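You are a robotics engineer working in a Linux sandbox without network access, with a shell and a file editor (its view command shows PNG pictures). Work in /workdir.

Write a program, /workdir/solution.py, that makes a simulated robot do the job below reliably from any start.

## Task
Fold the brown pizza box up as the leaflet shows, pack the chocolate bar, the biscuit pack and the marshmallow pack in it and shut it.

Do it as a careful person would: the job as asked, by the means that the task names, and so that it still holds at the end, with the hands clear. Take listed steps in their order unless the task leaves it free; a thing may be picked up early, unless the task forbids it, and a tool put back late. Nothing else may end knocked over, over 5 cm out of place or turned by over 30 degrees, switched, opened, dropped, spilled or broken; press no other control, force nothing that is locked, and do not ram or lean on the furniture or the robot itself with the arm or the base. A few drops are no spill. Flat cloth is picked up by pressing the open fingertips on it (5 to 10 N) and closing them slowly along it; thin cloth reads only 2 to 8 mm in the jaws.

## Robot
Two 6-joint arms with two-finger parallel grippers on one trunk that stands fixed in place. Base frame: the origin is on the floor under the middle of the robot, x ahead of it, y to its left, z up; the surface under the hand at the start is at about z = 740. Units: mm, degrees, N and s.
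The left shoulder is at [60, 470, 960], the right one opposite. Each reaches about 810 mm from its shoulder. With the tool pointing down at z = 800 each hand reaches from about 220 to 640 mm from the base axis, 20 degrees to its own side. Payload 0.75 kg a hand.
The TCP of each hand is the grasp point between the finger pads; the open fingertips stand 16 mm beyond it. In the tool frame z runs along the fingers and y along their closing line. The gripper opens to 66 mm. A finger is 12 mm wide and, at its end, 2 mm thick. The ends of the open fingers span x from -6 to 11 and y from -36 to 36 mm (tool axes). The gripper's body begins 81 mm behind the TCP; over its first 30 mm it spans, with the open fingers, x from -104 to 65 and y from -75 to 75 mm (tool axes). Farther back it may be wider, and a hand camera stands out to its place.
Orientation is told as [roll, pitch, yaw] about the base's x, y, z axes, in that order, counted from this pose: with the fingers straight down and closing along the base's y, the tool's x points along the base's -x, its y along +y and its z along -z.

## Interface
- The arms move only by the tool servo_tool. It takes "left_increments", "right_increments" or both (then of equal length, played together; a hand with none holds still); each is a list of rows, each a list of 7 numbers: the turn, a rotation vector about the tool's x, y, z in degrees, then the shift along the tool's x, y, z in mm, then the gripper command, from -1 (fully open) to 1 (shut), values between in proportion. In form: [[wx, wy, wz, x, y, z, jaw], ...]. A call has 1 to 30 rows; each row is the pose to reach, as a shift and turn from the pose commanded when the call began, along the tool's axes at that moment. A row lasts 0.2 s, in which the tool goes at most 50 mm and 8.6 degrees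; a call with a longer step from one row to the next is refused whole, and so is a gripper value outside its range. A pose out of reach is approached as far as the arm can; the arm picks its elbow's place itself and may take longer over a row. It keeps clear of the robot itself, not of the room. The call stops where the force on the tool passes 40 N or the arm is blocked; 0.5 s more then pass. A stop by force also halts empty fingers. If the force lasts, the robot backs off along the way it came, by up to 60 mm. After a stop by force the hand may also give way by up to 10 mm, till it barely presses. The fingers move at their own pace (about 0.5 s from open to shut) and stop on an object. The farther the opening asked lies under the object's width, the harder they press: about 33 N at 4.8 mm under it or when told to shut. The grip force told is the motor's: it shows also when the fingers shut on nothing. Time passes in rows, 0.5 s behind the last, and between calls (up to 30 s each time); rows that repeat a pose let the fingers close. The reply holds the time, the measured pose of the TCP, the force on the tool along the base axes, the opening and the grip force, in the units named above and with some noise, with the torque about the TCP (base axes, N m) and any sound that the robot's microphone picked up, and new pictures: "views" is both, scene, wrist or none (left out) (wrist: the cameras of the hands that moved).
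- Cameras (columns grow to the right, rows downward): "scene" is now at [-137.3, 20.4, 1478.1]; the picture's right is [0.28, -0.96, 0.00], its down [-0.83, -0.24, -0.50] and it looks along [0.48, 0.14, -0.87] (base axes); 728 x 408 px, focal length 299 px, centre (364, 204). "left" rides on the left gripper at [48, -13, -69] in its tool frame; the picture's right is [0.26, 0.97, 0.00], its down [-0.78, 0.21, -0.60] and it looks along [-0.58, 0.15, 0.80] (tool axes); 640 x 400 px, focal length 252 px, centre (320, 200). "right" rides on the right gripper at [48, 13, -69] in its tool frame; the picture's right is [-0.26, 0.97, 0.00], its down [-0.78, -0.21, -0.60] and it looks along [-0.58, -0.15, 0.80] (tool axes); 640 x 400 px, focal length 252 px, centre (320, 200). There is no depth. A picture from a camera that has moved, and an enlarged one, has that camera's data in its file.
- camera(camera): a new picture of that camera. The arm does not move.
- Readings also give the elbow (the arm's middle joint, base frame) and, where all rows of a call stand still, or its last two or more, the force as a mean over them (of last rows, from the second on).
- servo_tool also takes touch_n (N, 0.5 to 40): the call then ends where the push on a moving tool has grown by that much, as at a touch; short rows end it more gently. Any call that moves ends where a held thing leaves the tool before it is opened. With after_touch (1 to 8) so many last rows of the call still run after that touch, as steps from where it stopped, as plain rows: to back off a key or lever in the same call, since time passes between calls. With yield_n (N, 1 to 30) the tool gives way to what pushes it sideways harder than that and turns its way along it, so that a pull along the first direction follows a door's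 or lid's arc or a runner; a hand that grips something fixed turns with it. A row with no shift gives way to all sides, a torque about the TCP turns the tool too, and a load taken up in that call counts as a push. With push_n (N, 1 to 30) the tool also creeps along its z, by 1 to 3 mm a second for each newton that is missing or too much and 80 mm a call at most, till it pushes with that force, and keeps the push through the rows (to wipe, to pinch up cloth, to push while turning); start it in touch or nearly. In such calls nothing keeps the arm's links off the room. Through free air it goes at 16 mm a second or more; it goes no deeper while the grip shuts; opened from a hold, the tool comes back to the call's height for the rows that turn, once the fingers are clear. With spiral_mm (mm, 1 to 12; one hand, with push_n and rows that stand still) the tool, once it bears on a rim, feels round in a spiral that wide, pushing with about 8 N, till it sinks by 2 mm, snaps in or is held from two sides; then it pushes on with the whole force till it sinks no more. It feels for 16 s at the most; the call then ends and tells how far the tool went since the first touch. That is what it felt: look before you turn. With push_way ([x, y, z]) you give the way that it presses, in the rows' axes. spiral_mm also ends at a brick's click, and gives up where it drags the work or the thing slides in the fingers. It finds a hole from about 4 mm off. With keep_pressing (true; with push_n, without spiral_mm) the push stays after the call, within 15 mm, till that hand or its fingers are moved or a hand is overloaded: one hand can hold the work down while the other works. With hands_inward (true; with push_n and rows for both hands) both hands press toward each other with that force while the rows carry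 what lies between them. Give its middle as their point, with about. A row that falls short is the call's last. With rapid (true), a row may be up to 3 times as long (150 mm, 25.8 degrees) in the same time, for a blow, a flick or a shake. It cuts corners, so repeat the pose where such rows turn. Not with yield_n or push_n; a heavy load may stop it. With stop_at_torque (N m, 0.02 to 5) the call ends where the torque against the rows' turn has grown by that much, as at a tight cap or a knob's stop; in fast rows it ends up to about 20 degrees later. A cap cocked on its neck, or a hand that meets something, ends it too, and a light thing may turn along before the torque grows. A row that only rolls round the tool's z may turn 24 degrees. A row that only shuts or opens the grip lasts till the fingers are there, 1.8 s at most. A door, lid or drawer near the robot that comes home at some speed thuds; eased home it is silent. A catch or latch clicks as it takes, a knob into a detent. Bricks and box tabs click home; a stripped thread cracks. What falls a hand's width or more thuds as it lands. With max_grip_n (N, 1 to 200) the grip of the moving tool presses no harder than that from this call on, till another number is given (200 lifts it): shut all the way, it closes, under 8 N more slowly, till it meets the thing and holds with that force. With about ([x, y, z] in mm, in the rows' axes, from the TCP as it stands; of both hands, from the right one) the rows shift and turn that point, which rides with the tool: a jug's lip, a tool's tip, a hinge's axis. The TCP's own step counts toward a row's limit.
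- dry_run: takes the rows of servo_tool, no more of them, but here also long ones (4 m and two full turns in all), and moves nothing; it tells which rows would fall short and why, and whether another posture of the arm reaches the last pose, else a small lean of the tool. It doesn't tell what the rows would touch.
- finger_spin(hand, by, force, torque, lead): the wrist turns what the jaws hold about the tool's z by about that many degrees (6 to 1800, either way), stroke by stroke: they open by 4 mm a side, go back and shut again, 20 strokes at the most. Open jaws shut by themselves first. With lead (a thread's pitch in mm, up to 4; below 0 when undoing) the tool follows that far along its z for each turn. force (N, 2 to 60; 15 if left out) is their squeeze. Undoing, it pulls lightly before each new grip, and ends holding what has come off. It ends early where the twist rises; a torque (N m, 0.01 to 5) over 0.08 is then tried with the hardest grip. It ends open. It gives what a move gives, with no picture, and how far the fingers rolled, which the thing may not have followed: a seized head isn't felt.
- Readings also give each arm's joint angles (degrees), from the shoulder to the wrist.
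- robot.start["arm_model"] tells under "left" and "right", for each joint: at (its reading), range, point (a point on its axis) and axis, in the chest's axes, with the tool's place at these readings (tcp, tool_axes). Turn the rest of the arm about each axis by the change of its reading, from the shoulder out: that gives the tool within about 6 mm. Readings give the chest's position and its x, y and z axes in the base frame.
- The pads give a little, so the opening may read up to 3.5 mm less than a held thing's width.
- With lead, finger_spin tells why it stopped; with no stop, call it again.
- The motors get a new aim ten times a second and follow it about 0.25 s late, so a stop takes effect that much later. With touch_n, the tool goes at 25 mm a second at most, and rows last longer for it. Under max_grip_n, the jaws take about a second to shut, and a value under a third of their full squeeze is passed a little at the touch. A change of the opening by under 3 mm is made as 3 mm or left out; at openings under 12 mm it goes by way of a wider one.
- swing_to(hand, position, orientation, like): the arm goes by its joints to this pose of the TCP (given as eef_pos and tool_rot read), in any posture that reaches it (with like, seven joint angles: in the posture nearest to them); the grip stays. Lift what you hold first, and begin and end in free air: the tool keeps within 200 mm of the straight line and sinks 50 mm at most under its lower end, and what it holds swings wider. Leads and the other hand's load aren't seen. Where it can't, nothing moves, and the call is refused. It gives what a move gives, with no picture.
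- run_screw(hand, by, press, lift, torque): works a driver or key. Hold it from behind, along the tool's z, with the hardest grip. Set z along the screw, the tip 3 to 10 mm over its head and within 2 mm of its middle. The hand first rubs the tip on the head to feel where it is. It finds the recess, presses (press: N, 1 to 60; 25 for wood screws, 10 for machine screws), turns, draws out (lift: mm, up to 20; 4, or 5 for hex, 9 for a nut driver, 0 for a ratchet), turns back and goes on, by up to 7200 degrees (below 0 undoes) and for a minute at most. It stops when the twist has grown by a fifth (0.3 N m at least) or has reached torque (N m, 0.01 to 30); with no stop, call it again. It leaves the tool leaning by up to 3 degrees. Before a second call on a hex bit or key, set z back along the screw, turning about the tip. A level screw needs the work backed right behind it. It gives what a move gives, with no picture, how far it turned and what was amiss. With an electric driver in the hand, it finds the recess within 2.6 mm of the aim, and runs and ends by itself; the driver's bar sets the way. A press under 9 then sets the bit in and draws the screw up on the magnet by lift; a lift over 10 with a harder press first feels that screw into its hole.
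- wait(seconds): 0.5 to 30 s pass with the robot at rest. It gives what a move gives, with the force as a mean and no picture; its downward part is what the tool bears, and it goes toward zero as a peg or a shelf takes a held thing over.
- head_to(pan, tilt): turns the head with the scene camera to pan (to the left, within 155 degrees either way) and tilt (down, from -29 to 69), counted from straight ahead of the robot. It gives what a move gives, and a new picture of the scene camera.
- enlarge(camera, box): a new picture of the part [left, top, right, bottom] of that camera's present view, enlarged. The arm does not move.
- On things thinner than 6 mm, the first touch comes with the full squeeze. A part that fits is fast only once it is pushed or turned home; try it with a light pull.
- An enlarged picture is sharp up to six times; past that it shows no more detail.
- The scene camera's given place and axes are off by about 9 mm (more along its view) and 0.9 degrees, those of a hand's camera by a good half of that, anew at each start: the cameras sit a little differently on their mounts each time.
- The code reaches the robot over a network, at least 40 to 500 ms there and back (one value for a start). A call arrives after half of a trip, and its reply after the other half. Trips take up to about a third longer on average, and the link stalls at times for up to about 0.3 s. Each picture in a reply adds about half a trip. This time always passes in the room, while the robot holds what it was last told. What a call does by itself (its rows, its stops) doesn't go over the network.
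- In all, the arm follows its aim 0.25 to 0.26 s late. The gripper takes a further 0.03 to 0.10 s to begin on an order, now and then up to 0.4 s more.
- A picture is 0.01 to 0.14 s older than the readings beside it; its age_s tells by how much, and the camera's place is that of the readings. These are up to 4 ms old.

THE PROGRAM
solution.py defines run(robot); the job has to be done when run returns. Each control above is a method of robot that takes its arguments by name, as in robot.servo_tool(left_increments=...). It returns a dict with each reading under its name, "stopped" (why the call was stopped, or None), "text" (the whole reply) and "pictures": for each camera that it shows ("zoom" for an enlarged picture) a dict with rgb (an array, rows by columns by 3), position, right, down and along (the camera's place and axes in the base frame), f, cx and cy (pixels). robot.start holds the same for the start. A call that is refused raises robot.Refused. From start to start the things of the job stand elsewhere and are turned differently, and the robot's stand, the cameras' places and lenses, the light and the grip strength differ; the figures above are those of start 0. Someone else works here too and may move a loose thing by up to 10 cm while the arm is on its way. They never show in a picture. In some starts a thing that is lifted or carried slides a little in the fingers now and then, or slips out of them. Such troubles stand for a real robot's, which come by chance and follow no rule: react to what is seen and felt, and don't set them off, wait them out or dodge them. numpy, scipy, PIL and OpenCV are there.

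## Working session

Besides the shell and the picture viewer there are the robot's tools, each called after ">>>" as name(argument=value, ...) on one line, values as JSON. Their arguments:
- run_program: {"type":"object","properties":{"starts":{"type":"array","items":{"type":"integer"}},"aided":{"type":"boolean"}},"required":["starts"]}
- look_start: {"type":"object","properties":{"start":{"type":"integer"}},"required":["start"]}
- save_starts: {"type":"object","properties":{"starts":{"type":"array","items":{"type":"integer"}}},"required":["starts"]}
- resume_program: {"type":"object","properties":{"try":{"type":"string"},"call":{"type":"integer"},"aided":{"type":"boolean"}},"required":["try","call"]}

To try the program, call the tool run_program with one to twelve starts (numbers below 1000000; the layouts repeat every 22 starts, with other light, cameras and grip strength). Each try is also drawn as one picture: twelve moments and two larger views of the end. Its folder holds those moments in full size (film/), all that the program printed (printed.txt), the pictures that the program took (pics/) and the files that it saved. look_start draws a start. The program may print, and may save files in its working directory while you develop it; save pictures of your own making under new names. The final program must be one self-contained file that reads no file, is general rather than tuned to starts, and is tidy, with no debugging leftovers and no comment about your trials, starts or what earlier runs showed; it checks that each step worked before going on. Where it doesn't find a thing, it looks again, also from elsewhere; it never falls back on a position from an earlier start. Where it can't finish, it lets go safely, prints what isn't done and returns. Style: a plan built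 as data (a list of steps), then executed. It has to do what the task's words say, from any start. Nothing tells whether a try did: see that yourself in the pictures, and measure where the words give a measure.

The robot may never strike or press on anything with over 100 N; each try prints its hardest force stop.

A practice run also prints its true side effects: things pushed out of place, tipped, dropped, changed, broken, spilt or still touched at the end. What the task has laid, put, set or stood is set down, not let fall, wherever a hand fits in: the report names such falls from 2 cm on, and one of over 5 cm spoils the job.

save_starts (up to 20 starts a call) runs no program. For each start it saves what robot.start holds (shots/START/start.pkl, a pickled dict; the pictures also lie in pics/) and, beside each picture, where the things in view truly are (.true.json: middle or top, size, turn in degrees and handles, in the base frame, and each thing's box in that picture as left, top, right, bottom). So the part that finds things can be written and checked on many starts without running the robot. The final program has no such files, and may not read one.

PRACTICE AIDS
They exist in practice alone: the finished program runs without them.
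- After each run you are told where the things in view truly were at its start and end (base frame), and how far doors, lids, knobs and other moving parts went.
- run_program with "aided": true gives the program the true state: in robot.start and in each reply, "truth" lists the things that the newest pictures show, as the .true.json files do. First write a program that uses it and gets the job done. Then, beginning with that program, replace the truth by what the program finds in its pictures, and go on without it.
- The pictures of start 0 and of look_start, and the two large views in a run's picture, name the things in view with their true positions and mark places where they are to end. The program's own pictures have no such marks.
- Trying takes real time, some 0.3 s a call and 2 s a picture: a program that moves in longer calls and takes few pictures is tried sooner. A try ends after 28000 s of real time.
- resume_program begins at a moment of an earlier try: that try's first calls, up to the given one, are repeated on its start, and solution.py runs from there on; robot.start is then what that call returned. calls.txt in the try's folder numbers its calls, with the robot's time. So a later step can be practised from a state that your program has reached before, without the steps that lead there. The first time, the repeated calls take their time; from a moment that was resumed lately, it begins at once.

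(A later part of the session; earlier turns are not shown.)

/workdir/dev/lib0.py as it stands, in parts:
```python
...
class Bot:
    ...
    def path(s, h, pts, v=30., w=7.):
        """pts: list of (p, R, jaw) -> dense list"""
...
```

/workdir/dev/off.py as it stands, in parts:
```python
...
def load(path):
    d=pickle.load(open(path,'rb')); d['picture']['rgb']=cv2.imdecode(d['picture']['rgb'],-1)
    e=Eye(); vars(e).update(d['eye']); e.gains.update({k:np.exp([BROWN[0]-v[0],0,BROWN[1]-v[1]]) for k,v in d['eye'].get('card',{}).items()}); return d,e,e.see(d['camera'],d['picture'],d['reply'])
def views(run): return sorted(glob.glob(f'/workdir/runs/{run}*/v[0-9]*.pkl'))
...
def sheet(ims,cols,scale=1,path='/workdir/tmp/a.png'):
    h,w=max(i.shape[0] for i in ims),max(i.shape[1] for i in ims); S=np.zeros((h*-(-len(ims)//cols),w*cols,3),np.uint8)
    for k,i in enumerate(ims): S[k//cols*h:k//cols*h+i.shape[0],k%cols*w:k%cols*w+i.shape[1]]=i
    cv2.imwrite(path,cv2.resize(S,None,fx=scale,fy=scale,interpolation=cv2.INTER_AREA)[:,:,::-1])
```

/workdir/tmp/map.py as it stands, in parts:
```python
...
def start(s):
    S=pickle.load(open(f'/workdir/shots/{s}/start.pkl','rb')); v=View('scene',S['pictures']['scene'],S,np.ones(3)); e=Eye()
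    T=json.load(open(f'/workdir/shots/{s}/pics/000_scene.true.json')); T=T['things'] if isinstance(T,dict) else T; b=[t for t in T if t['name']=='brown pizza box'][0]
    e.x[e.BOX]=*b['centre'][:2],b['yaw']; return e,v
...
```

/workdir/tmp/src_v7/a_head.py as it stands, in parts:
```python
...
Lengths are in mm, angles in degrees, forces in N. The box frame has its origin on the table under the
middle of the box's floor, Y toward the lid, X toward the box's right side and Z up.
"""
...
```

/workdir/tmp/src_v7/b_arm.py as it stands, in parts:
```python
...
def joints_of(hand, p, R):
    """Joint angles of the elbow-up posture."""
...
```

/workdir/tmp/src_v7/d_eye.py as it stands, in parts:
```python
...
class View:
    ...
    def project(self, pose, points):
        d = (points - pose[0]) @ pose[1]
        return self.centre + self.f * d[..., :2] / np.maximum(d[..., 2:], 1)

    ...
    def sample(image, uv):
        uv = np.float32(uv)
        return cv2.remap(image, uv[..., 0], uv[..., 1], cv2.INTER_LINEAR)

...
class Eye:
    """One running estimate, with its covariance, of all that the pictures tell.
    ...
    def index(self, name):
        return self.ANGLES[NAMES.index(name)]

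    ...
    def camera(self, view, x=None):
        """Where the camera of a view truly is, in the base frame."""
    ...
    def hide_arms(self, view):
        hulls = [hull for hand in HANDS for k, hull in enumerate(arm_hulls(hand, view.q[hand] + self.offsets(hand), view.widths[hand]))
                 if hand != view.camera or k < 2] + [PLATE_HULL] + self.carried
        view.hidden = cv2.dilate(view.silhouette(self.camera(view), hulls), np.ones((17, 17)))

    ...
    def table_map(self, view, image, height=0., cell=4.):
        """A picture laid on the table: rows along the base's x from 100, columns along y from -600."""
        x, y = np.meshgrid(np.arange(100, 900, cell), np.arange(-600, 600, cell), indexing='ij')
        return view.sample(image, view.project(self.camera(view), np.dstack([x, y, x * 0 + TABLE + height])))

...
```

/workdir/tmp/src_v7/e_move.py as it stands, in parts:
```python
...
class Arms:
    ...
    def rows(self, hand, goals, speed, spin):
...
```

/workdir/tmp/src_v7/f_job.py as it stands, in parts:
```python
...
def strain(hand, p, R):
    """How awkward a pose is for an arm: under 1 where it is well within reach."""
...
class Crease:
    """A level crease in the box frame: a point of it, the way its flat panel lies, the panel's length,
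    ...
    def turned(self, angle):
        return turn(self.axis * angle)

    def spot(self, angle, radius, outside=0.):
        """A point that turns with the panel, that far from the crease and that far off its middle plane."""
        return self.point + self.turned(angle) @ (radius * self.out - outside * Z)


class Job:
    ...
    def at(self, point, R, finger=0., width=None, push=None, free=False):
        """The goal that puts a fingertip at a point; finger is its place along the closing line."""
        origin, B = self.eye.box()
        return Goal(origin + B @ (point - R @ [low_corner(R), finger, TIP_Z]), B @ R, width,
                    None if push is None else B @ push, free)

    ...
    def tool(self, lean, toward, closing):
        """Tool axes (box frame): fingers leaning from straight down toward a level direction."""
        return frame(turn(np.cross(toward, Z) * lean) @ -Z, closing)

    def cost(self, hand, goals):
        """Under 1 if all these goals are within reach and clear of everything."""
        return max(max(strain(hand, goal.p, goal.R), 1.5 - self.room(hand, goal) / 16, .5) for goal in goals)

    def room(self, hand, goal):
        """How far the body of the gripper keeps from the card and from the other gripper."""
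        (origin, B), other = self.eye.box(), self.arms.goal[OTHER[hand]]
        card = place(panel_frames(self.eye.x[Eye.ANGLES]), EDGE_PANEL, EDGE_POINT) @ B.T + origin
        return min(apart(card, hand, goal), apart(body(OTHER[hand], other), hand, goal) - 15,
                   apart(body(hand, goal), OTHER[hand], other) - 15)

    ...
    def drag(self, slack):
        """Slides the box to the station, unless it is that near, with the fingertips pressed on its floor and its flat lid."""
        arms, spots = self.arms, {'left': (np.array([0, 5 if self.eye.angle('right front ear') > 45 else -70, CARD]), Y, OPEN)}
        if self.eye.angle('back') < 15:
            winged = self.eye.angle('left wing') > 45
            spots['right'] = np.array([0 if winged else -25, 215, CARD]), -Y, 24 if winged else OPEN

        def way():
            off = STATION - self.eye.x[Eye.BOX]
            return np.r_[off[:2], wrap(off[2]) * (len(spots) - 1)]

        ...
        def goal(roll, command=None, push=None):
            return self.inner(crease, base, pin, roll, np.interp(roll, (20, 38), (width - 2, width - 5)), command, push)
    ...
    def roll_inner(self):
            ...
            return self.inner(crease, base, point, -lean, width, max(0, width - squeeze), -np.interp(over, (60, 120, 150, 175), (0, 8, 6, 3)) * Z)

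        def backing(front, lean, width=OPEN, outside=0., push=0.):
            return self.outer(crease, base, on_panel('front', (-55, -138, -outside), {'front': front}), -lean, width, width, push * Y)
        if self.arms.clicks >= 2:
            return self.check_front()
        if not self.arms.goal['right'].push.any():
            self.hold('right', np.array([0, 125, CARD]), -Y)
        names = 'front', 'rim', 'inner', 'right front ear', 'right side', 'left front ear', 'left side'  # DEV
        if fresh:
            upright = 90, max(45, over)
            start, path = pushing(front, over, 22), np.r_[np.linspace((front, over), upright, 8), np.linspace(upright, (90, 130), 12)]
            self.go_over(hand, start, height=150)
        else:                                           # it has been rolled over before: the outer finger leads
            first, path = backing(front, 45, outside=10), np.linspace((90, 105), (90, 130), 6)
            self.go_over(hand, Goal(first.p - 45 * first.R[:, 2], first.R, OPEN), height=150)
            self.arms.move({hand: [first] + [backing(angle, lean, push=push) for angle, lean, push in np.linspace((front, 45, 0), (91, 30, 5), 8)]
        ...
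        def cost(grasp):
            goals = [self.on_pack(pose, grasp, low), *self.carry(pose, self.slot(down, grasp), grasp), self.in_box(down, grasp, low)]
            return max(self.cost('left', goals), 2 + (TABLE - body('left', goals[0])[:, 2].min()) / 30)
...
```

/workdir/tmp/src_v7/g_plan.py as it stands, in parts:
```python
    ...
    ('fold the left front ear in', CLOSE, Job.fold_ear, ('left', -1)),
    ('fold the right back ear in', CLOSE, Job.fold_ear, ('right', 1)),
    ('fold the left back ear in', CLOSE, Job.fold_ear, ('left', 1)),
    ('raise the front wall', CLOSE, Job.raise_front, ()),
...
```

```bash
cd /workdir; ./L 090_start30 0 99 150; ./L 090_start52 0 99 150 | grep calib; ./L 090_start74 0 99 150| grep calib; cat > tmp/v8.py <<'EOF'
import sys; sys.path.insert(0,'/workdir/dev')
from off import *
ims=[]
for s in (30,52,74):
    d,e,v=load(views(f'090_start{s}')[-3]); e.hide_arms(v)
    im=np.uint8(np.clip(v.smooth,0,255)); im[v.hidden[::2,::2]>0,2]|=64
    ims.append(e.table_map(v,im,0,2.)[::-1,::-1])
    if s==30: ims.append(v.rgb[:400,64:664])
    for name,p in (('table',(520,-250)),('table2',(560,200)),('table3',(720,350)),('table4',(680,0)),('floor',(400,260)),('floor2',(480,330)),('floor3',(560,420)),('floor4',(350,350)),('leaf',(600,-330))):
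        uv=v.project(e.camera(v),np.array([[[*p,740.]]])); print(s,name,*[round(float(v.sample(I,uv)[0,0]),2) for I in (v.redness,v.blueness,v.green)])
sheet(ims,2)
EOF
python3 tmp/v8.py
```

```text
0 == 0 find the blank t 0.0
4 sought box [361. -155.2 154. ] 0.97 [353.0, -161.0, 741.0] 155.0 0 
4 ck0 box [361. -155.2 154. ] 0.97 [353.0, -161.0, 741.0] 155.0 0 
4 == 1 find where the hands truly are t 5.8
10 calibrated [[99, 93, 83, 84, 97], [88, 85, 88, 90, 89]] [1.2 0.3 -0.5 -3.5 1.3 -0.3] [-0.9 -0.1 0.4 0.2 1.8 -0.1]
11 ck1 box [349.5 -164. 154.6] 0.99 [353.0, -161.0, 741.0] 155.0 0 
11 == 2 dump t 33.8
14 ck2 box [349.5 -164. 154.6] 0.99 [353.0, -161.0, 741.0] 155.0 0 
14 END t 40.5
10 calibrated [[97, 94, 85, 88, 96], [84, 84, 83, 81, 87]] [1.1 0.4 -0.7 -3.6 1.4 -0.6] [-1.1 0. 0.2 0.1 1.8 -0.3]
10 calibrated [[100, 98, 98, 82, 96], [86, 87, 86, 87, 91]] [1.2 0.1 -0.2 -3.6 1.3 -0.3] [-0.9 -0.2 0.4 0.2 1.7 -0.1]
30 table -0.2 -0.17 98.69
30 table2 -0.19 -0.17 82.03
30 table3 -0.2 -0.15 110.28
30 table4 -0.2 -0.17 100.51
30 floor -0.18 -0.18 42.68
30 floor2 -0.13 -0.17 44.41
30 floor3 -0.12 -0.16 56.37
30 floor4 -0.12 -0.12 59.92
30 leaf -0.0 -0.06 156.9
52 table -0.21 -0.19 112.51
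52 table2 -0.18 -0.15 95.91
52 table3 -0.2 -0.16 123.9
52 table4 -0.19 -0.18 112.83
52 floor -0.1 -0.14 53.63
52 floor2 -0.13 -0.17 61.4
52 floor3 -0.16 -0.22 60.88
52 floor4 -0.09 -0.11 63.87
52 leaf 0.01 -0.05 173.89
74 table -0.21 -0.17 104.91
74 table2 -0.18 -0.15 92.54
74 table3 -0.2 -0.16 115.15
74 table4 -0.2 -0.17 103.8
74 floor -0.16 -0.2 44.48
74 floor2 -0.13 -0.15 51.72
74 floor3 -0.13 -0.17 60.8
74 floor4 -0.1 -0.12 61.72
74 leaf -0.0 -0.05 157.46
```

View /workdir/tmp/a.png

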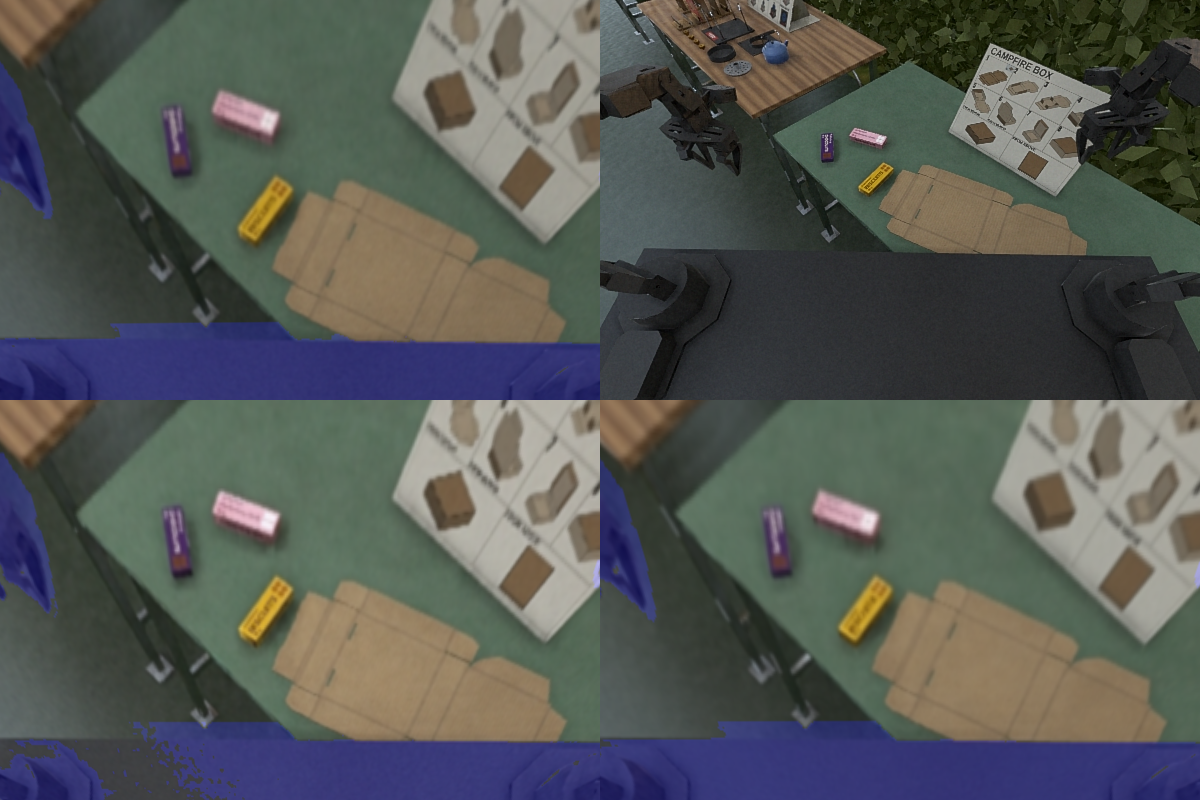

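```bash
cd /workdir; cat > tmp/cb.py <<'EOF'
import sys; sys.path.insert(0,'/workdir/dev')
from off import *
class Rb: start=pickle.load(open('/workdir/shots/8/start.pkl','rb'))
for st in ([418,-44,182],[418,-15,176],[410,-35,179]):
    j=Job(Rb); j.eye.x[Eye.BOX]=st
    for n in ('front','rim','inner','right side','left side','right front ear','left front ear','right back ear','left back ear'): j.eye.x[j.eye.index(n)]=90
    j.arms.goal['left']=j.at(np.array([0,25,3.]),j.tool(30,Y,X))
    crease=Crease('flap',(0,331),Y,41.7); along=np.cross(Z,crease.out)
    poses=[(crease.spot(0, 25), 0), (crease.spot(38, 25), 38), (crease.spot(55, 30), -35),(np.array([0, 40, 260]), 0),(np.array([0,265,197]),-4),(crease.spot(0,25)+150*Z,0)]
    print(st); rows=[]
    for lean in range(-45,46,5):
        for s in (1,-1):
            R=j.tool(lean,along,s*crease.out); G_=[j.at(p,crease.turned(r)@R) for p,r in poses]
            rows.append((.3*(1+R[2,2])+j.cost('right',G_[:4]),lean,s,[round(strain('right',g.p,g.R),1) for g in G_],[int(j.room('right',g)) for g in G_],[np.int32(joints_of('right',g.p,g.R)[3:]).tolist() for g in G_]))
    for r in sorted(rows)[:4]: print('  %.2f'%r[0],*r[1:])
EOF
python3 tmp/cb.py | sed 's/np.float64//g; s/[()]//g'
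```

```text
[418, -44, 182]
  0.76 10 -1 [0.7, -0.1, 0.1, 0.8, -0.5, -0.2] [57, 35, 71, 71, 154, 186] [[-3, 24, 12], [-47, 56, 59], [58, 43, -54], [-7, 89, 46], [0, 59, 21], [-2, 50, 10]]
  0.92 5 -1 [0.5, -0.1, -0.1, 0.9, -0.7, -0.4] [66, 39, 77, 73, 155, 189] [[-1, 31, 10], [-41, 60, 55], [51, 47, -48], [-3, 95, 45], [2, 65, 19], [0, 57, 9]]
  1.02 15 -1 [1.0, -0.2, 0.2, 0.6, -0.3, 0.0] [49, 31, 65, 68, 153, 186] [[-8, 16, 18], [-53, 53, 66], [67, 39, -63], [-11, 83, 49], [-2, 53, 23], [-3, 44, 12]]
  1.05 0 -1 [0.3, -0.0, -0.3, 1.0, -0.9, -0.6] [77, 43, 83, 75, 155, 196] [[0, 37, 8], [-37, 64, 51], [45, 52, -43], [0, 101, 44], [3, 70, 18], [0, 62, 8]]
[418, -15, 176]
  0.96 35 1 [0.7, 0.4, 0.9, 0.2, 0.3, 0.7] [38, 15, 61, 56, 143, 153] [[-134, 24, -16], [-73, 52, -79], [144, 42, 55], [-33, 72, -108], [-36, 37, -109], [-43, 25, -113]]
  1.02 10 1 [0.9, 0.1, 0.3, 1.0, 0.8, 1.0] [70, 46, 76, 70, 154, 186] [[-10, 21, -147], [-40, 61, -113], [73, 35, 118], [-8, 95, -124], [-2, 58, -144], [-5, 49, -154]]
  1.05 30 1 [1.0, 0.1, 0.7, 0.4, 0.2, 0.6] [47, 20, 66, 59, 146, 161] [[-123, 16, -30], [-65, 53, -87], [131, 36, 66], [-27, 75, -113], [-26, 40, -119], [-30, 28, -127]]
  1.06 15 -1 [1.1, -0.2, 0.4, 0.9, -0.3, 0.0] [49, 31, 65, 68, 153, 186] [[-22, 15, 45], [-45, 58, 71], [85, 33, -71], [-12, 90, 56], [-6, 53, 39], [-8, 44, 29]]
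[410, -35, 179]
  0.84 10 -1 [0.8, -0.2, 0.2, 0.8, -0.5, -0.2] [57, 35, 71, 71, 154, 186] [[-7, 21, 21], [-44, 58, 64], [65, 39, -58], [-7, 90, 51], [-1, 58, 27], [-3, 49, 17]]
  0.93 5 -1 [0.6, -0.1, 0.1, 0.9, -0.7, -0.4] [66, 39, 77, 73, 155, 189] [[-2, 28, 16], [-39, 61, 59], [57, 43, -51], [-3, 96, 49], [1, 64, 25], [-1, 55, 15]]
  1.03 35 1 [1.0, 0.4, 0.7, 0.0, 0.4, 0.9] [38, 15, 61, 56, 143, 153] [[-148, 23, -12], [-81, 50, -77], [131, 41, 59], [-32, 67, -110], [-32, 33, -119], [-36, 20, -128]]
  1.04 0 -1 [0.4, -0.1, -0.1, 1.0, -0.9, -0.6] [77, 43, 83, 75, 155, 196] [[0, 34, 13], [-34, 65, 55], [50, 47, -45], [0, 101, 49], [3, 69, 23], [0, 61, 13]]
```

```bash
cd /workdir && ls && wc -l src/*.py && cat src/g_plan.py
```

```text
L
S
__pycache__
build.py
dev
mk.sh
pics
runs
shots
solution.py
src
start0
tmp
   49 src/a_head.py
   65 src/b_arm.py
  104 src/c_card.py
  353 src/d_eye.py
  138 src/e_move.py
  977 src/f_job.py
   53 src/g_plan.py
 1739 total


# ------------------------------------------------------------------------------------------- the plan

CLOSE, NEAR = (10, 14, 3.5), (14, 20, 20)               # how near its station the box has to be: x, y, yaw
TRIES = 4
TRIES = 3  # DEV
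# Each step: what it does, how near its station the box is brought first (None: left where it is), action, arguments.
PLAN = [
    ('find the blank', None, Job.survey, ()),
    ('find where the hands truly are', None, Job.calibrate, ()),
    ('stand the right side up', CLOSE, Job.stand_side, ('right',)),
    ('stand the left side up', CLOSE, Job.stand_side, ('left',)),
    ('fold the right front ear in', CLOSE, Job.fold_ear, ('right', -1)),
    ('fold the left front ear in', CLOSE, Job.fold_ear, ('left', -1)),
    ('fold the right back ear in', CLOSE, Job.fold_ear, ('right', 1)),
    ('fold the left back ear in', CLOSE, Job.fold_ear, ('left', 1)),
    ('raise the front wall', CLOSE, Job.raise_front, ()),
    ('roll the inner wall over and lock its tabs', None, Job.roll_inner, ()),
    ('crease the back wall and fold the flap', CLOSE, Job.raise_back, ()),
    ('fold the left wing', CLOSE, Job.stand_wing, ('left',)),
    ('fold the right wing', CLOSE, Job.stand_wing, ('right',)),
    ('raise the back wall', CLOSE, Job.lift_lid, ()),
    ('pack the chocolate bar', NEAR, Job.pack, ('chocolate bar', -42, -42)),
    ('pack the biscuit pack', None, Job.pack, ('biscuit pack', 20, -7)),
    ('pack the marshmallow pack', None, Job.pack, ('marshmallow pack', 51, 47)),
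    ('shut the lid and tuck its flap in', None, Job.shut, ())]


def perform(robot, job, words, slack, action, arguments):
    """Does a step; after a failure the hands withdraw, the box is looked at anew and the step begins again."""
    for attempt in range(TRIES):
        try:
            if attempt and job.overview:
                job.recheck(*job.eye.limp)
            if slack:
                job.drag(np.array(slack) / (1.4 if attempt else 1))
            action(job, *arguments)
            return True
        except (Failed, robot.Refused) as trouble:
            print(f'{words}: {trouble}')
            DEV.trouble(job)  # DEV
            job.withdraw()
    return False


def run(robot):
    job = Job(robot)
    for k, step in enumerate(PLAN):
        if not perform(robot, job, *step):
            print('Not done:', '; '.join(words for words, *_ in PLAN[k:]))
            return
    print('The box is folded, packed and shut.')
```

```bash
cd /workdir && cat src/a_head.py src/b_arm.py
```

```text
"""Folds a pizza box from its flat blank, packs three packs in it and shuts it.

Lengths are in mm, angles in degrees, forces in N. The box frame has its origin on the table under the
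middle of the box's floor, Y toward the lid, X toward the box's right side and Z up.
"""
import re
from itertools import product

import cv2
import numpy as np
from scipy.spatial.transform import Rotation

TABLE = 740.
HANDS = ('left', 'right')
X, Y, Z = np.eye(3)


class Failed(Exception):
    """A step could not be done."""


class Stopped(Failed):
    """A move ended early."""


def unit(v):
    return np.asarray(v, float) / np.linalg.norm(v)


def turn(vector):
    """The rotation matrix of a rotation vector."""
    return cv2.Rodrigues(np.radians(np.asarray(vector, float)))[0]


def turn_of(R):
    return np.degrees(Rotation.from_matrix(R).as_rotvec())


def frame(z, y):
    """Tool axes with the fingers along z, closing as nearly along y as that allows."""
    z = unit(z)
    y = unit(y - z * (y @ z))
    return np.c_[np.cross(y, z), y, z]


def wrap(angle):
    return (angle + 180) % 360 - 180


# ---------------------------------------------------------------------------------------------- arms

SHOULDER = {'left': np.array([60., 470, 960]), 'right': np.array([60., -470, 960])}
PLATE = 170., 880.                                      # front edge and top of the plate that bears the arms
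UPPER_ARM, FOREARM, HAND = 305.9, 300., 199.8
DOWN = np.diag([-1., 1, -1])
FLANGE = np.array([[0., 0, 1], [0, 1, 0], [-1, 0, 0]])
STIFFNESS = np.array([3.2, 7., 4.6, 1.1, 1.9, .6])      # N m per degree
PLAY = np.array([.13, .71, .37, .12, .16, .15])         # how far friction keeps each joint behind its aim
TIP_X, TIP_Z = 3.7, 16.5                                # middle of a fingertip's edge in the tool frame


def joints_of(hand, p, R):
    """Joint angles of the elbow-up posture."""
    W = p - HAND * R[:, 2] - SHOULDER[hand]
    D = min(np.linalg.norm(W), UPPER_ARM + FOREARM - 1)
    rise = np.arctan2(W[2], np.hypot(*W[:2])) + np.arccos((UPPER_ARM ** 2 + D * D - FOREARM ** 2) / (2 * UPPER_ARM * D))
    bend = np.arccos((D * D - UPPER_ARM ** 2 - FOREARM ** 2) / (2 * UPPER_ARM * FOREARM))
    q = np.degrees([np.arctan2(W[1], W[0]), -rise, bend])
    Q = (turn(Z * q[0]) @ turn(Y * (q[1] + q[2]))).T @ R @ FLANGE.T
    wrist = [np.arctan2(Q[1, 0], -Q[2, 0]), np.arccos(np.clip(Q[0, 0], -1, 1)), np.arctan2(Q[0, 1], Q[0, 2])]
    return np.r_[q, np.degrees(wrist)]


def chain(hand, q):
    """The tool's place and axes, and a point and the axis of each joint."""
    p, R, points, axes = SHOULDER[hand], np.eye(3), [], []
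    for angle, axis, length in zip(q, (Z, Y, Y, X, Y, X), (0, UPPER_ARM, FOREARM, 0, 0, HAND)):
        R = R @ turn(axis * angle)
        points.append(p)
        axes.append(R @ axis)
        p = p + length * R[:, 0]
    return p, R @ FLANGE, np.array(points), np.array(axes)


def block(low, high):
    return np.array([[x, y, z] for x in (low[0], high[0]) for y in (low[1], high[1]) for z in (low[2], high[2])], float)


def gripper_blocks(lens):
    return [block((-32, -75, -115), (28, 75, -81)), block((-32, -30, -230), (32, 30, -115)),
            block((-108, -24, -150), (-30, 24, -98)), block((30, lens - 12, -100), (66, lens + 12, -62))]


PLATE_HULL = block((0, -600, PLATE[1] - 10), (PLATE[0], 600, PLATE[1]))
BLOCKS = {'left': gripper_blocks(-13), 'right': gripper_blocks(13)}
GRIPPER = {hand: np.vstack(BLOCKS[hand]) for hand in HANDS}
SKIN = {hand: np.vstack([(part[:, None] + part).reshape(-1, 3) / 2 for part in BLOCKS[hand]]) for hand in HANDS}


def arm_hulls(hand, q, width):
    """The arm as convex pieces, each given by its corners (base frame)."""
    p, R, points, _ = chain(hand, q)
    parts = [np.vstack([block((-2, s * width / 2, 17), (9.5, s * (width / 2 + 1), 17)),
                        block((-26, s * width / 2, -81), (35, s * (width / 2 + 28), -45))]) for s in (-1, 1)]
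    link = block((-38,) * 3, (38,) * 3)
    return ([part @ R.T + p for part in parts + BLOCKS[hand]]
            + [np.vstack([link + points[k], link + points[k + 1]]) for k in (1, 2)])


def read_pose(reply, hand):
    return (np.array(reply[hand + '_eef_pos'], float),
            Rotation.from_euler('xyz', reply[hand + '_tool_rot'], degrees=True).as_matrix() @ DOWN)
```

```bash
cd /workdir && cat src/c_card.py src/e_move.py
```

```text
# ------------------------------------------------------------------------------------------ the blank

def mirror(points, sx=1, sy=1):
    return [(x * sx, y * sy) for x, y in points]


def across(*points):
    return list(points) + mirror(points[::-1], -1)


CARD = 3.
SIDES = {'right': 1, 'left': -1}
EAR = [(94.5, 93.2), (141.1, 93.2), (141.1, 132), (131.3, 152.4), (94.5, 152.4)]
WING = [(87.3, 151.5), (103.5, 161), (118.5, 177), (127, 192), (130.5, 207), (130.5, 306.5), (87.3, 323)]
TAB = [(34, -201), (67.5, -201), (66.5, -206), (35, -206)]
# Each panel: the panel it hangs on, a point of its crease, the way it lies from there, its flat outlines.
# The floor's angle is how far the tray is rocked up about the back wall's crease.
PANELS = {
    'floor': (None, (0, 96.7), (0, -1), [across((93, -96.6), (93, 96.7))]),
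    'front': ('floor', (0, -96.6), (0, -1), [across((93.5, -96.6), (93.5, -147.7))]),
    'rim': ('front', (0, -147.7), (0, -1), [across((89.5, -147.7), (89.5, -154.2))]),
    'inner': ('rim', (0, -154.2), (0, -1), [across((89.4, -154.2), (86.8, -202.3)), TAB, mirror(TAB, -1)]),
    'back': ('floor', (0, 96.7), (0, 1), [across((92.5, 96.7), (92.5, 147.5))]),
    'lid': ('back', (0, 147.5), (0, 1), [across((87.3, 147.5), (87.3, 331))]),
    'flap': ('lid', (0, 331), (0, 1), [across((83.2, 331), (71, 372.7))])}
for _side, _sign in SIDES.items():
    PANELS[_side + ' side'] = ('floor', (91.5 * _sign, 0), (_sign, 0),
                               [mirror([(91.5, -93.2), (143, -93.2), (143, 93.2), (91.5, 93.2)], _sign)])
    PANELS[_side + ' front ear'] = (_side + ' side', (0, -93.2), (0, -1), [mirror(EAR, _sign, -1)])
    PANELS[_side + ' back ear'] = (_side + ' side', (0, 93.2), (0, 1), [mirror(EAR, _sign)])
    PANELS[_side + ' wing'] = ('lid', (87.3 * _sign, 0), (_sign, 0), [mirror(WING, _sign)])
NAMES = list(PANELS)
# A stretch of the cut edge that faces up when a panel stands: its ends on the flat blank.
CUT_EDGES = {}
for _side, _sign in SIDES.items():
    for _part, _ends in (('side', [(143, -85), (143, 85)]), ('front ear', [(141.1, -103), (141.1, -131)]),
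                         ('back ear', [(141.1, 103), (141.1, 131)]), ('wing', [(130.5, 210), (130.5, 303)])):
        CUT_EDGES[f'{_side} {_part}'] = mirror(_ends, _sign)
SWING = {name: (-60, 110) for name in NAMES if 'ear' in name} | {'lid': (-25, 95), 'back': (0, 95), 'front': (0, 95), 'rim': (0, 95)}
OUTLINES = [(i, np.array(points, float)) for i, name in enumerate(NAMES) for points in PANELS[name][3]]


def panel_frames(angles):
    """For each panel, the rotation and shift from the flat blank to the box frame (angles: one a panel)."""
    R, t = {None: np.eye(3)}, {None: np.zeros(3)}
    for (name, (parent, crease, way, _)), angle in zip(PANELS.items(), angles):
        crease, fold = np.array([*crease, CARD / 2]), turn(np.array([way[1], -way[0], 0]) * angle)
        R[name], t[name] = R[parent] @ fold, R[parent] @ (crease - fold @ crease) + t[parent]
    return np.array([R[name] for name in NAMES]), np.array([t[name] for name in NAMES])


def card_hulls(frames):
    return [np.vstack([np.c_[points, np.full(len(points), z)] for z in (0, CARD)]) @ frames[0][i].T + frames[1][i]
            for i, points in OUTLINES]


def edge_samples(step=5.):
    """Points on the edges of both faces of each panel: their panels, flat places and edge directions."""
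    rows = []
    for i, points in OUTLINES:
        for a, b in zip(points, np.roll(points, -1, 0)):
            count = max(1, int(np.linalg.norm(b - a) / step))
            rows += [[i, *(a + (k + .5) / count * (b - a)), z, *unit(b - a), 0] for k in range(count) for z in (0, CARD)]
    rows = np.array(rows)
    return rows[:, 0].astype(int), rows[:, 1:4], rows[:, 4:]


EDGE_PANEL, EDGE_POINT, EDGE_WAY = edge_samples()


def place(frames, panels, points):
    return np.einsum('nij,nj->ni', frames[0][panels], points) + frames[1][panels]


def on_panel(name, point, angles):
    """Where a point of the flat blank lies when the creases named stand at these angles."""
    return place(panel_frames([angles.get(k, 0.) for k in NAMES]), [NAMES.index(name)], np.array([point], float))[0]


# Each pack: its length, width and height, and the range of its hue (blue over red, counted from the card's).
PACKS = {'chocolate bar': ((125, 40, 17), (.36, 9)), 'biscuit pack': ((125, 42, 22), (-9, .12)),
         'marshmallow pack': ((125, 44, 22), (.12, .36))}


def pack_hull(name, pose, height=0.):
    length, width, tall = PACKS[name][0]
    return block((-length / 2, -width / 2, 0), (length / 2, width / 2, tall)) @ turn(Z * pose[2]).T + [*pose[:2], TABLE + height]


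def finger_samples():
    """Points on the outline of the open fingertips (tool frame), edge directions and points inside."""
    rows = []
    for s in (-1, 1):
        near, far = np.array([8.8, 33.3 * s, 17.]), np.array([-1.5, 33.3 * s, 17.])
        for start, way, spots in ((near, far - near, np.linspace(.2, .8, 6)),
                                  (far, np.array([-.14, 0, -1]), np.linspace(2, 10, 5)),
                                  (near, np.array([.2, .46 * s, -1]), np.linspace(2, 14, 7))):
            rows += [[start + u * way, unit(way), (near + far) / 2 - 10 * Z] for u in spots]
    return np.array(rows).transpose(1, 0, 2)


FINGER_POINT, FINGER_WAY, FINGER_INSIDE = finger_samples()


# --------------------------------------------------------------------------------------------- moving

OPEN = 66.


def limited(last, pose):
    """The pose, or as much of the way to it as one row can go."""
    step, twist = pose[0] - last[0], turn_of(pose[1] @ last[1].T)
    share = 1 / max(1, np.linalg.norm(step) / 49, np.linalg.norm(twist) / 8.4)
    return last[0] + share * step, turn(share * twist) @ last[1]


class Goal:
    """Where a hand is to be: its true pose, its opening and the force it is to exert (base frame).

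    What is left out stays as it was. A goal marked free is reached by the joints instead of on a line.
    """

    def __init__(self, p=None, R=None, width=None, push=None, free=False):
        self.p, self.R, self.width, self.push, self.free = p, R, width, push, free

    def after(self, last):
        return Goal(*[getattr(last, k) if getattr(self, k) is None else getattr(self, k)
                      for k in ('p', 'R', 'width', 'push')], self.free)


class Arms:
    """Moves the hands to true poses, allowing for joint offsets, joint friction and softness."""

    def __init__(self, robot, eye):
        self.robot, self.eye, self.reply = robot, eye, robot.start
        self.goal, self.sent, self.q, self.way, self.clicks = {}, {}, {}, {}, 0
        for hand in HANDS:
            self.take_over(hand, min(OPEN, self.width(hand)))

    def call(self, name, **arguments):
        reply = getattr(self.robot, name)(**arguments)
        DEV.called(reply)  # DEV
        if 'left_eef_pos' in reply:
            self.reply = reply
            self.clicks += ''.join(re.findall('heard.*', reply['text'])).count('click')
        return reply

    def width(self, hand):
        return self.reply[hand + '_grip_width']

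    def grip(self, hand):
        return self.reply[hand + '_grasp_force']

    def force(self, hand):
        return np.array(self.reply[hand + '_contact_force'], float)

    def torque(self, hand):
        return np.array(self.reply[hand + '_wrist_torque'], float)

    def pose(self, hand):
        """Where the hand truly is."""
        return chain(hand, joints_of(hand, *read_pose(self.reply, hand)) + self.eye.offsets(hand))[:2]

    def take_over(self, hand, width):
        """Starts afresh from where the hand is read to be."""
        self.sent[hand] = read_pose(self.reply, hand)
        self.q[hand], self.way[hand] = joints_of(hand, *self.sent[hand]), np.zeros(6)
        self.goal[hand] = Goal(*self.pose(hand), width, np.zeros(3))

    def trim(self, hand):
        """In free air: takes what the hand lies off its goal into the next move."""
        if DEV.fake: return  # DEV
        (p, R), (p_goal, R_goal) = read_pose(self.reply, hand), chain(hand, self.q[hand])[:2]
        self.sent[hand] = (self.sent[hand][0] + .8 * (p - p_goal), turn(.8 * turn_of(R @ R_goal.T)) @ self.sent[hand][1])

    def rows(self, hand, goals, speed, spin):
        rows, last = [], self.goal[hand]
        for goal in goals:
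            goal = goal.after(last)
            if goal.free:
                qa, qb = joints_of(hand, last.p, last.R), joints_of(hand, goal.p, goal.R)

                def between(u):
                    return chain(hand, qa + u * (qb - qa))[:2]
            else:
                def between(u):
                    return last.p + u * (goal.p - last.p), turn(u * turn_of(goal.R @ last.R.T)) @ last.R
            poses = [between(u) for u in np.linspace(0, 1, 9)]
            count = 8 * max(max(np.linalg.norm(b[0] - a[0]) / speed, np.linalg.norm(turn_of(b[1] @ a[1].T)) / spin)
                            for a, b in zip(poses, poses[1:]))
            count = max(1, int(np.ceil(max(count, np.linalg.norm(goal.push - last.push) / 7) - 1e-3)))
            rows += [Goal(*between(u), goal.width, last.push + u * (goal.push - last.push))
                     for u in np.arange(1, count + 1) / count]
            last = goal
        return rows

    def command(self, hand, goal):
        """The pose to ask for, so that the hand comes to its goal."""
        q = joints_of(hand, goal.p, goal.R) - self.eye.offsets(hand)
        self.way[hand] = np.clip(self.way[hand] * (not goal.push.any()) + wrap(q - self.q[hand]) / .1, -1, 1)
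        self.q[hand] = q
        if DEV.fake: return goal.p, goal.R  # DEV
        p, _, points, axes = chain(hand, q)
        lead = PLAY * self.way[hand] + np.cross(axes, p - points) @ goal.push / 1000 / STIFFNESS
        lead[1] -= .23 + .0031 * (np.linalg.norm((p - SHOULDER[hand])[:2]) - 450)
        lead[4] -= .12
        return chain(hand, q + lead)[:2]

    def move(self, paths, speed=28., spin=6.5, views=None, carrying=False, **options):
        """Takes each hand named through its goals; a hand that presses on something keeps pressing."""
        paths = {hand: self.rows(hand, goals, speed, spin) for hand, goals in paths.items()}
        paths.update({hand: [goal] for hand, goal in self.goal.items() if hand not in paths and goal.push.any()})
        count = max(map(len, paths.values()))
        for first in range(0, count, 30):
            arguments = dict(options, views=views) if views and first + 30 >= count else dict(options)
            for hand, rows in paths.items():
                (p0, R0), increments = self.sent[hand], []
                for k in range(first, min(count, first + 30)):
                    self.goal[hand] = goal = rows[min(k, len(rows) - 1)]
                    self.sent[hand] = p, R = limited(self.sent[hand], self.command(hand, goal))
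                    increments.append(np.r_[turn_of(R0.T @ R), R0.T @ (p - p0), 1 - 2 * goal.width / OPEN].tolist())
                arguments[hand + '_increments'] = increments
            reply = self.call('servo_tool', **arguments)
            trouble = reply['stopped'] or ''.join(re.findall('.*out of reach.*', reply['text']))
            if trouble:
                row = re.search(r'row (\d+)', trouble)
                done = first + (int(row[1]) if row else 0)
                rest = {hand: rows[min(done, len(rows) - 1):] for hand, rows in paths.items()}
                for hand in paths:
                    self.take_over(hand, rest[hand][0].width)
                if carrying or not row or 'held thing' not in trouble:
                    raise Stopped(f'a move ended early: {trouble}')
                return self.move(rest, speed, spin, views, **options)
        return reply

    def attempt(self, paths, **options):
        """A move that may well be stopped; tells whether it ran to its end."""
        try:
            return bool(self.move(paths, **options))
        except Stopped:
            return False
```

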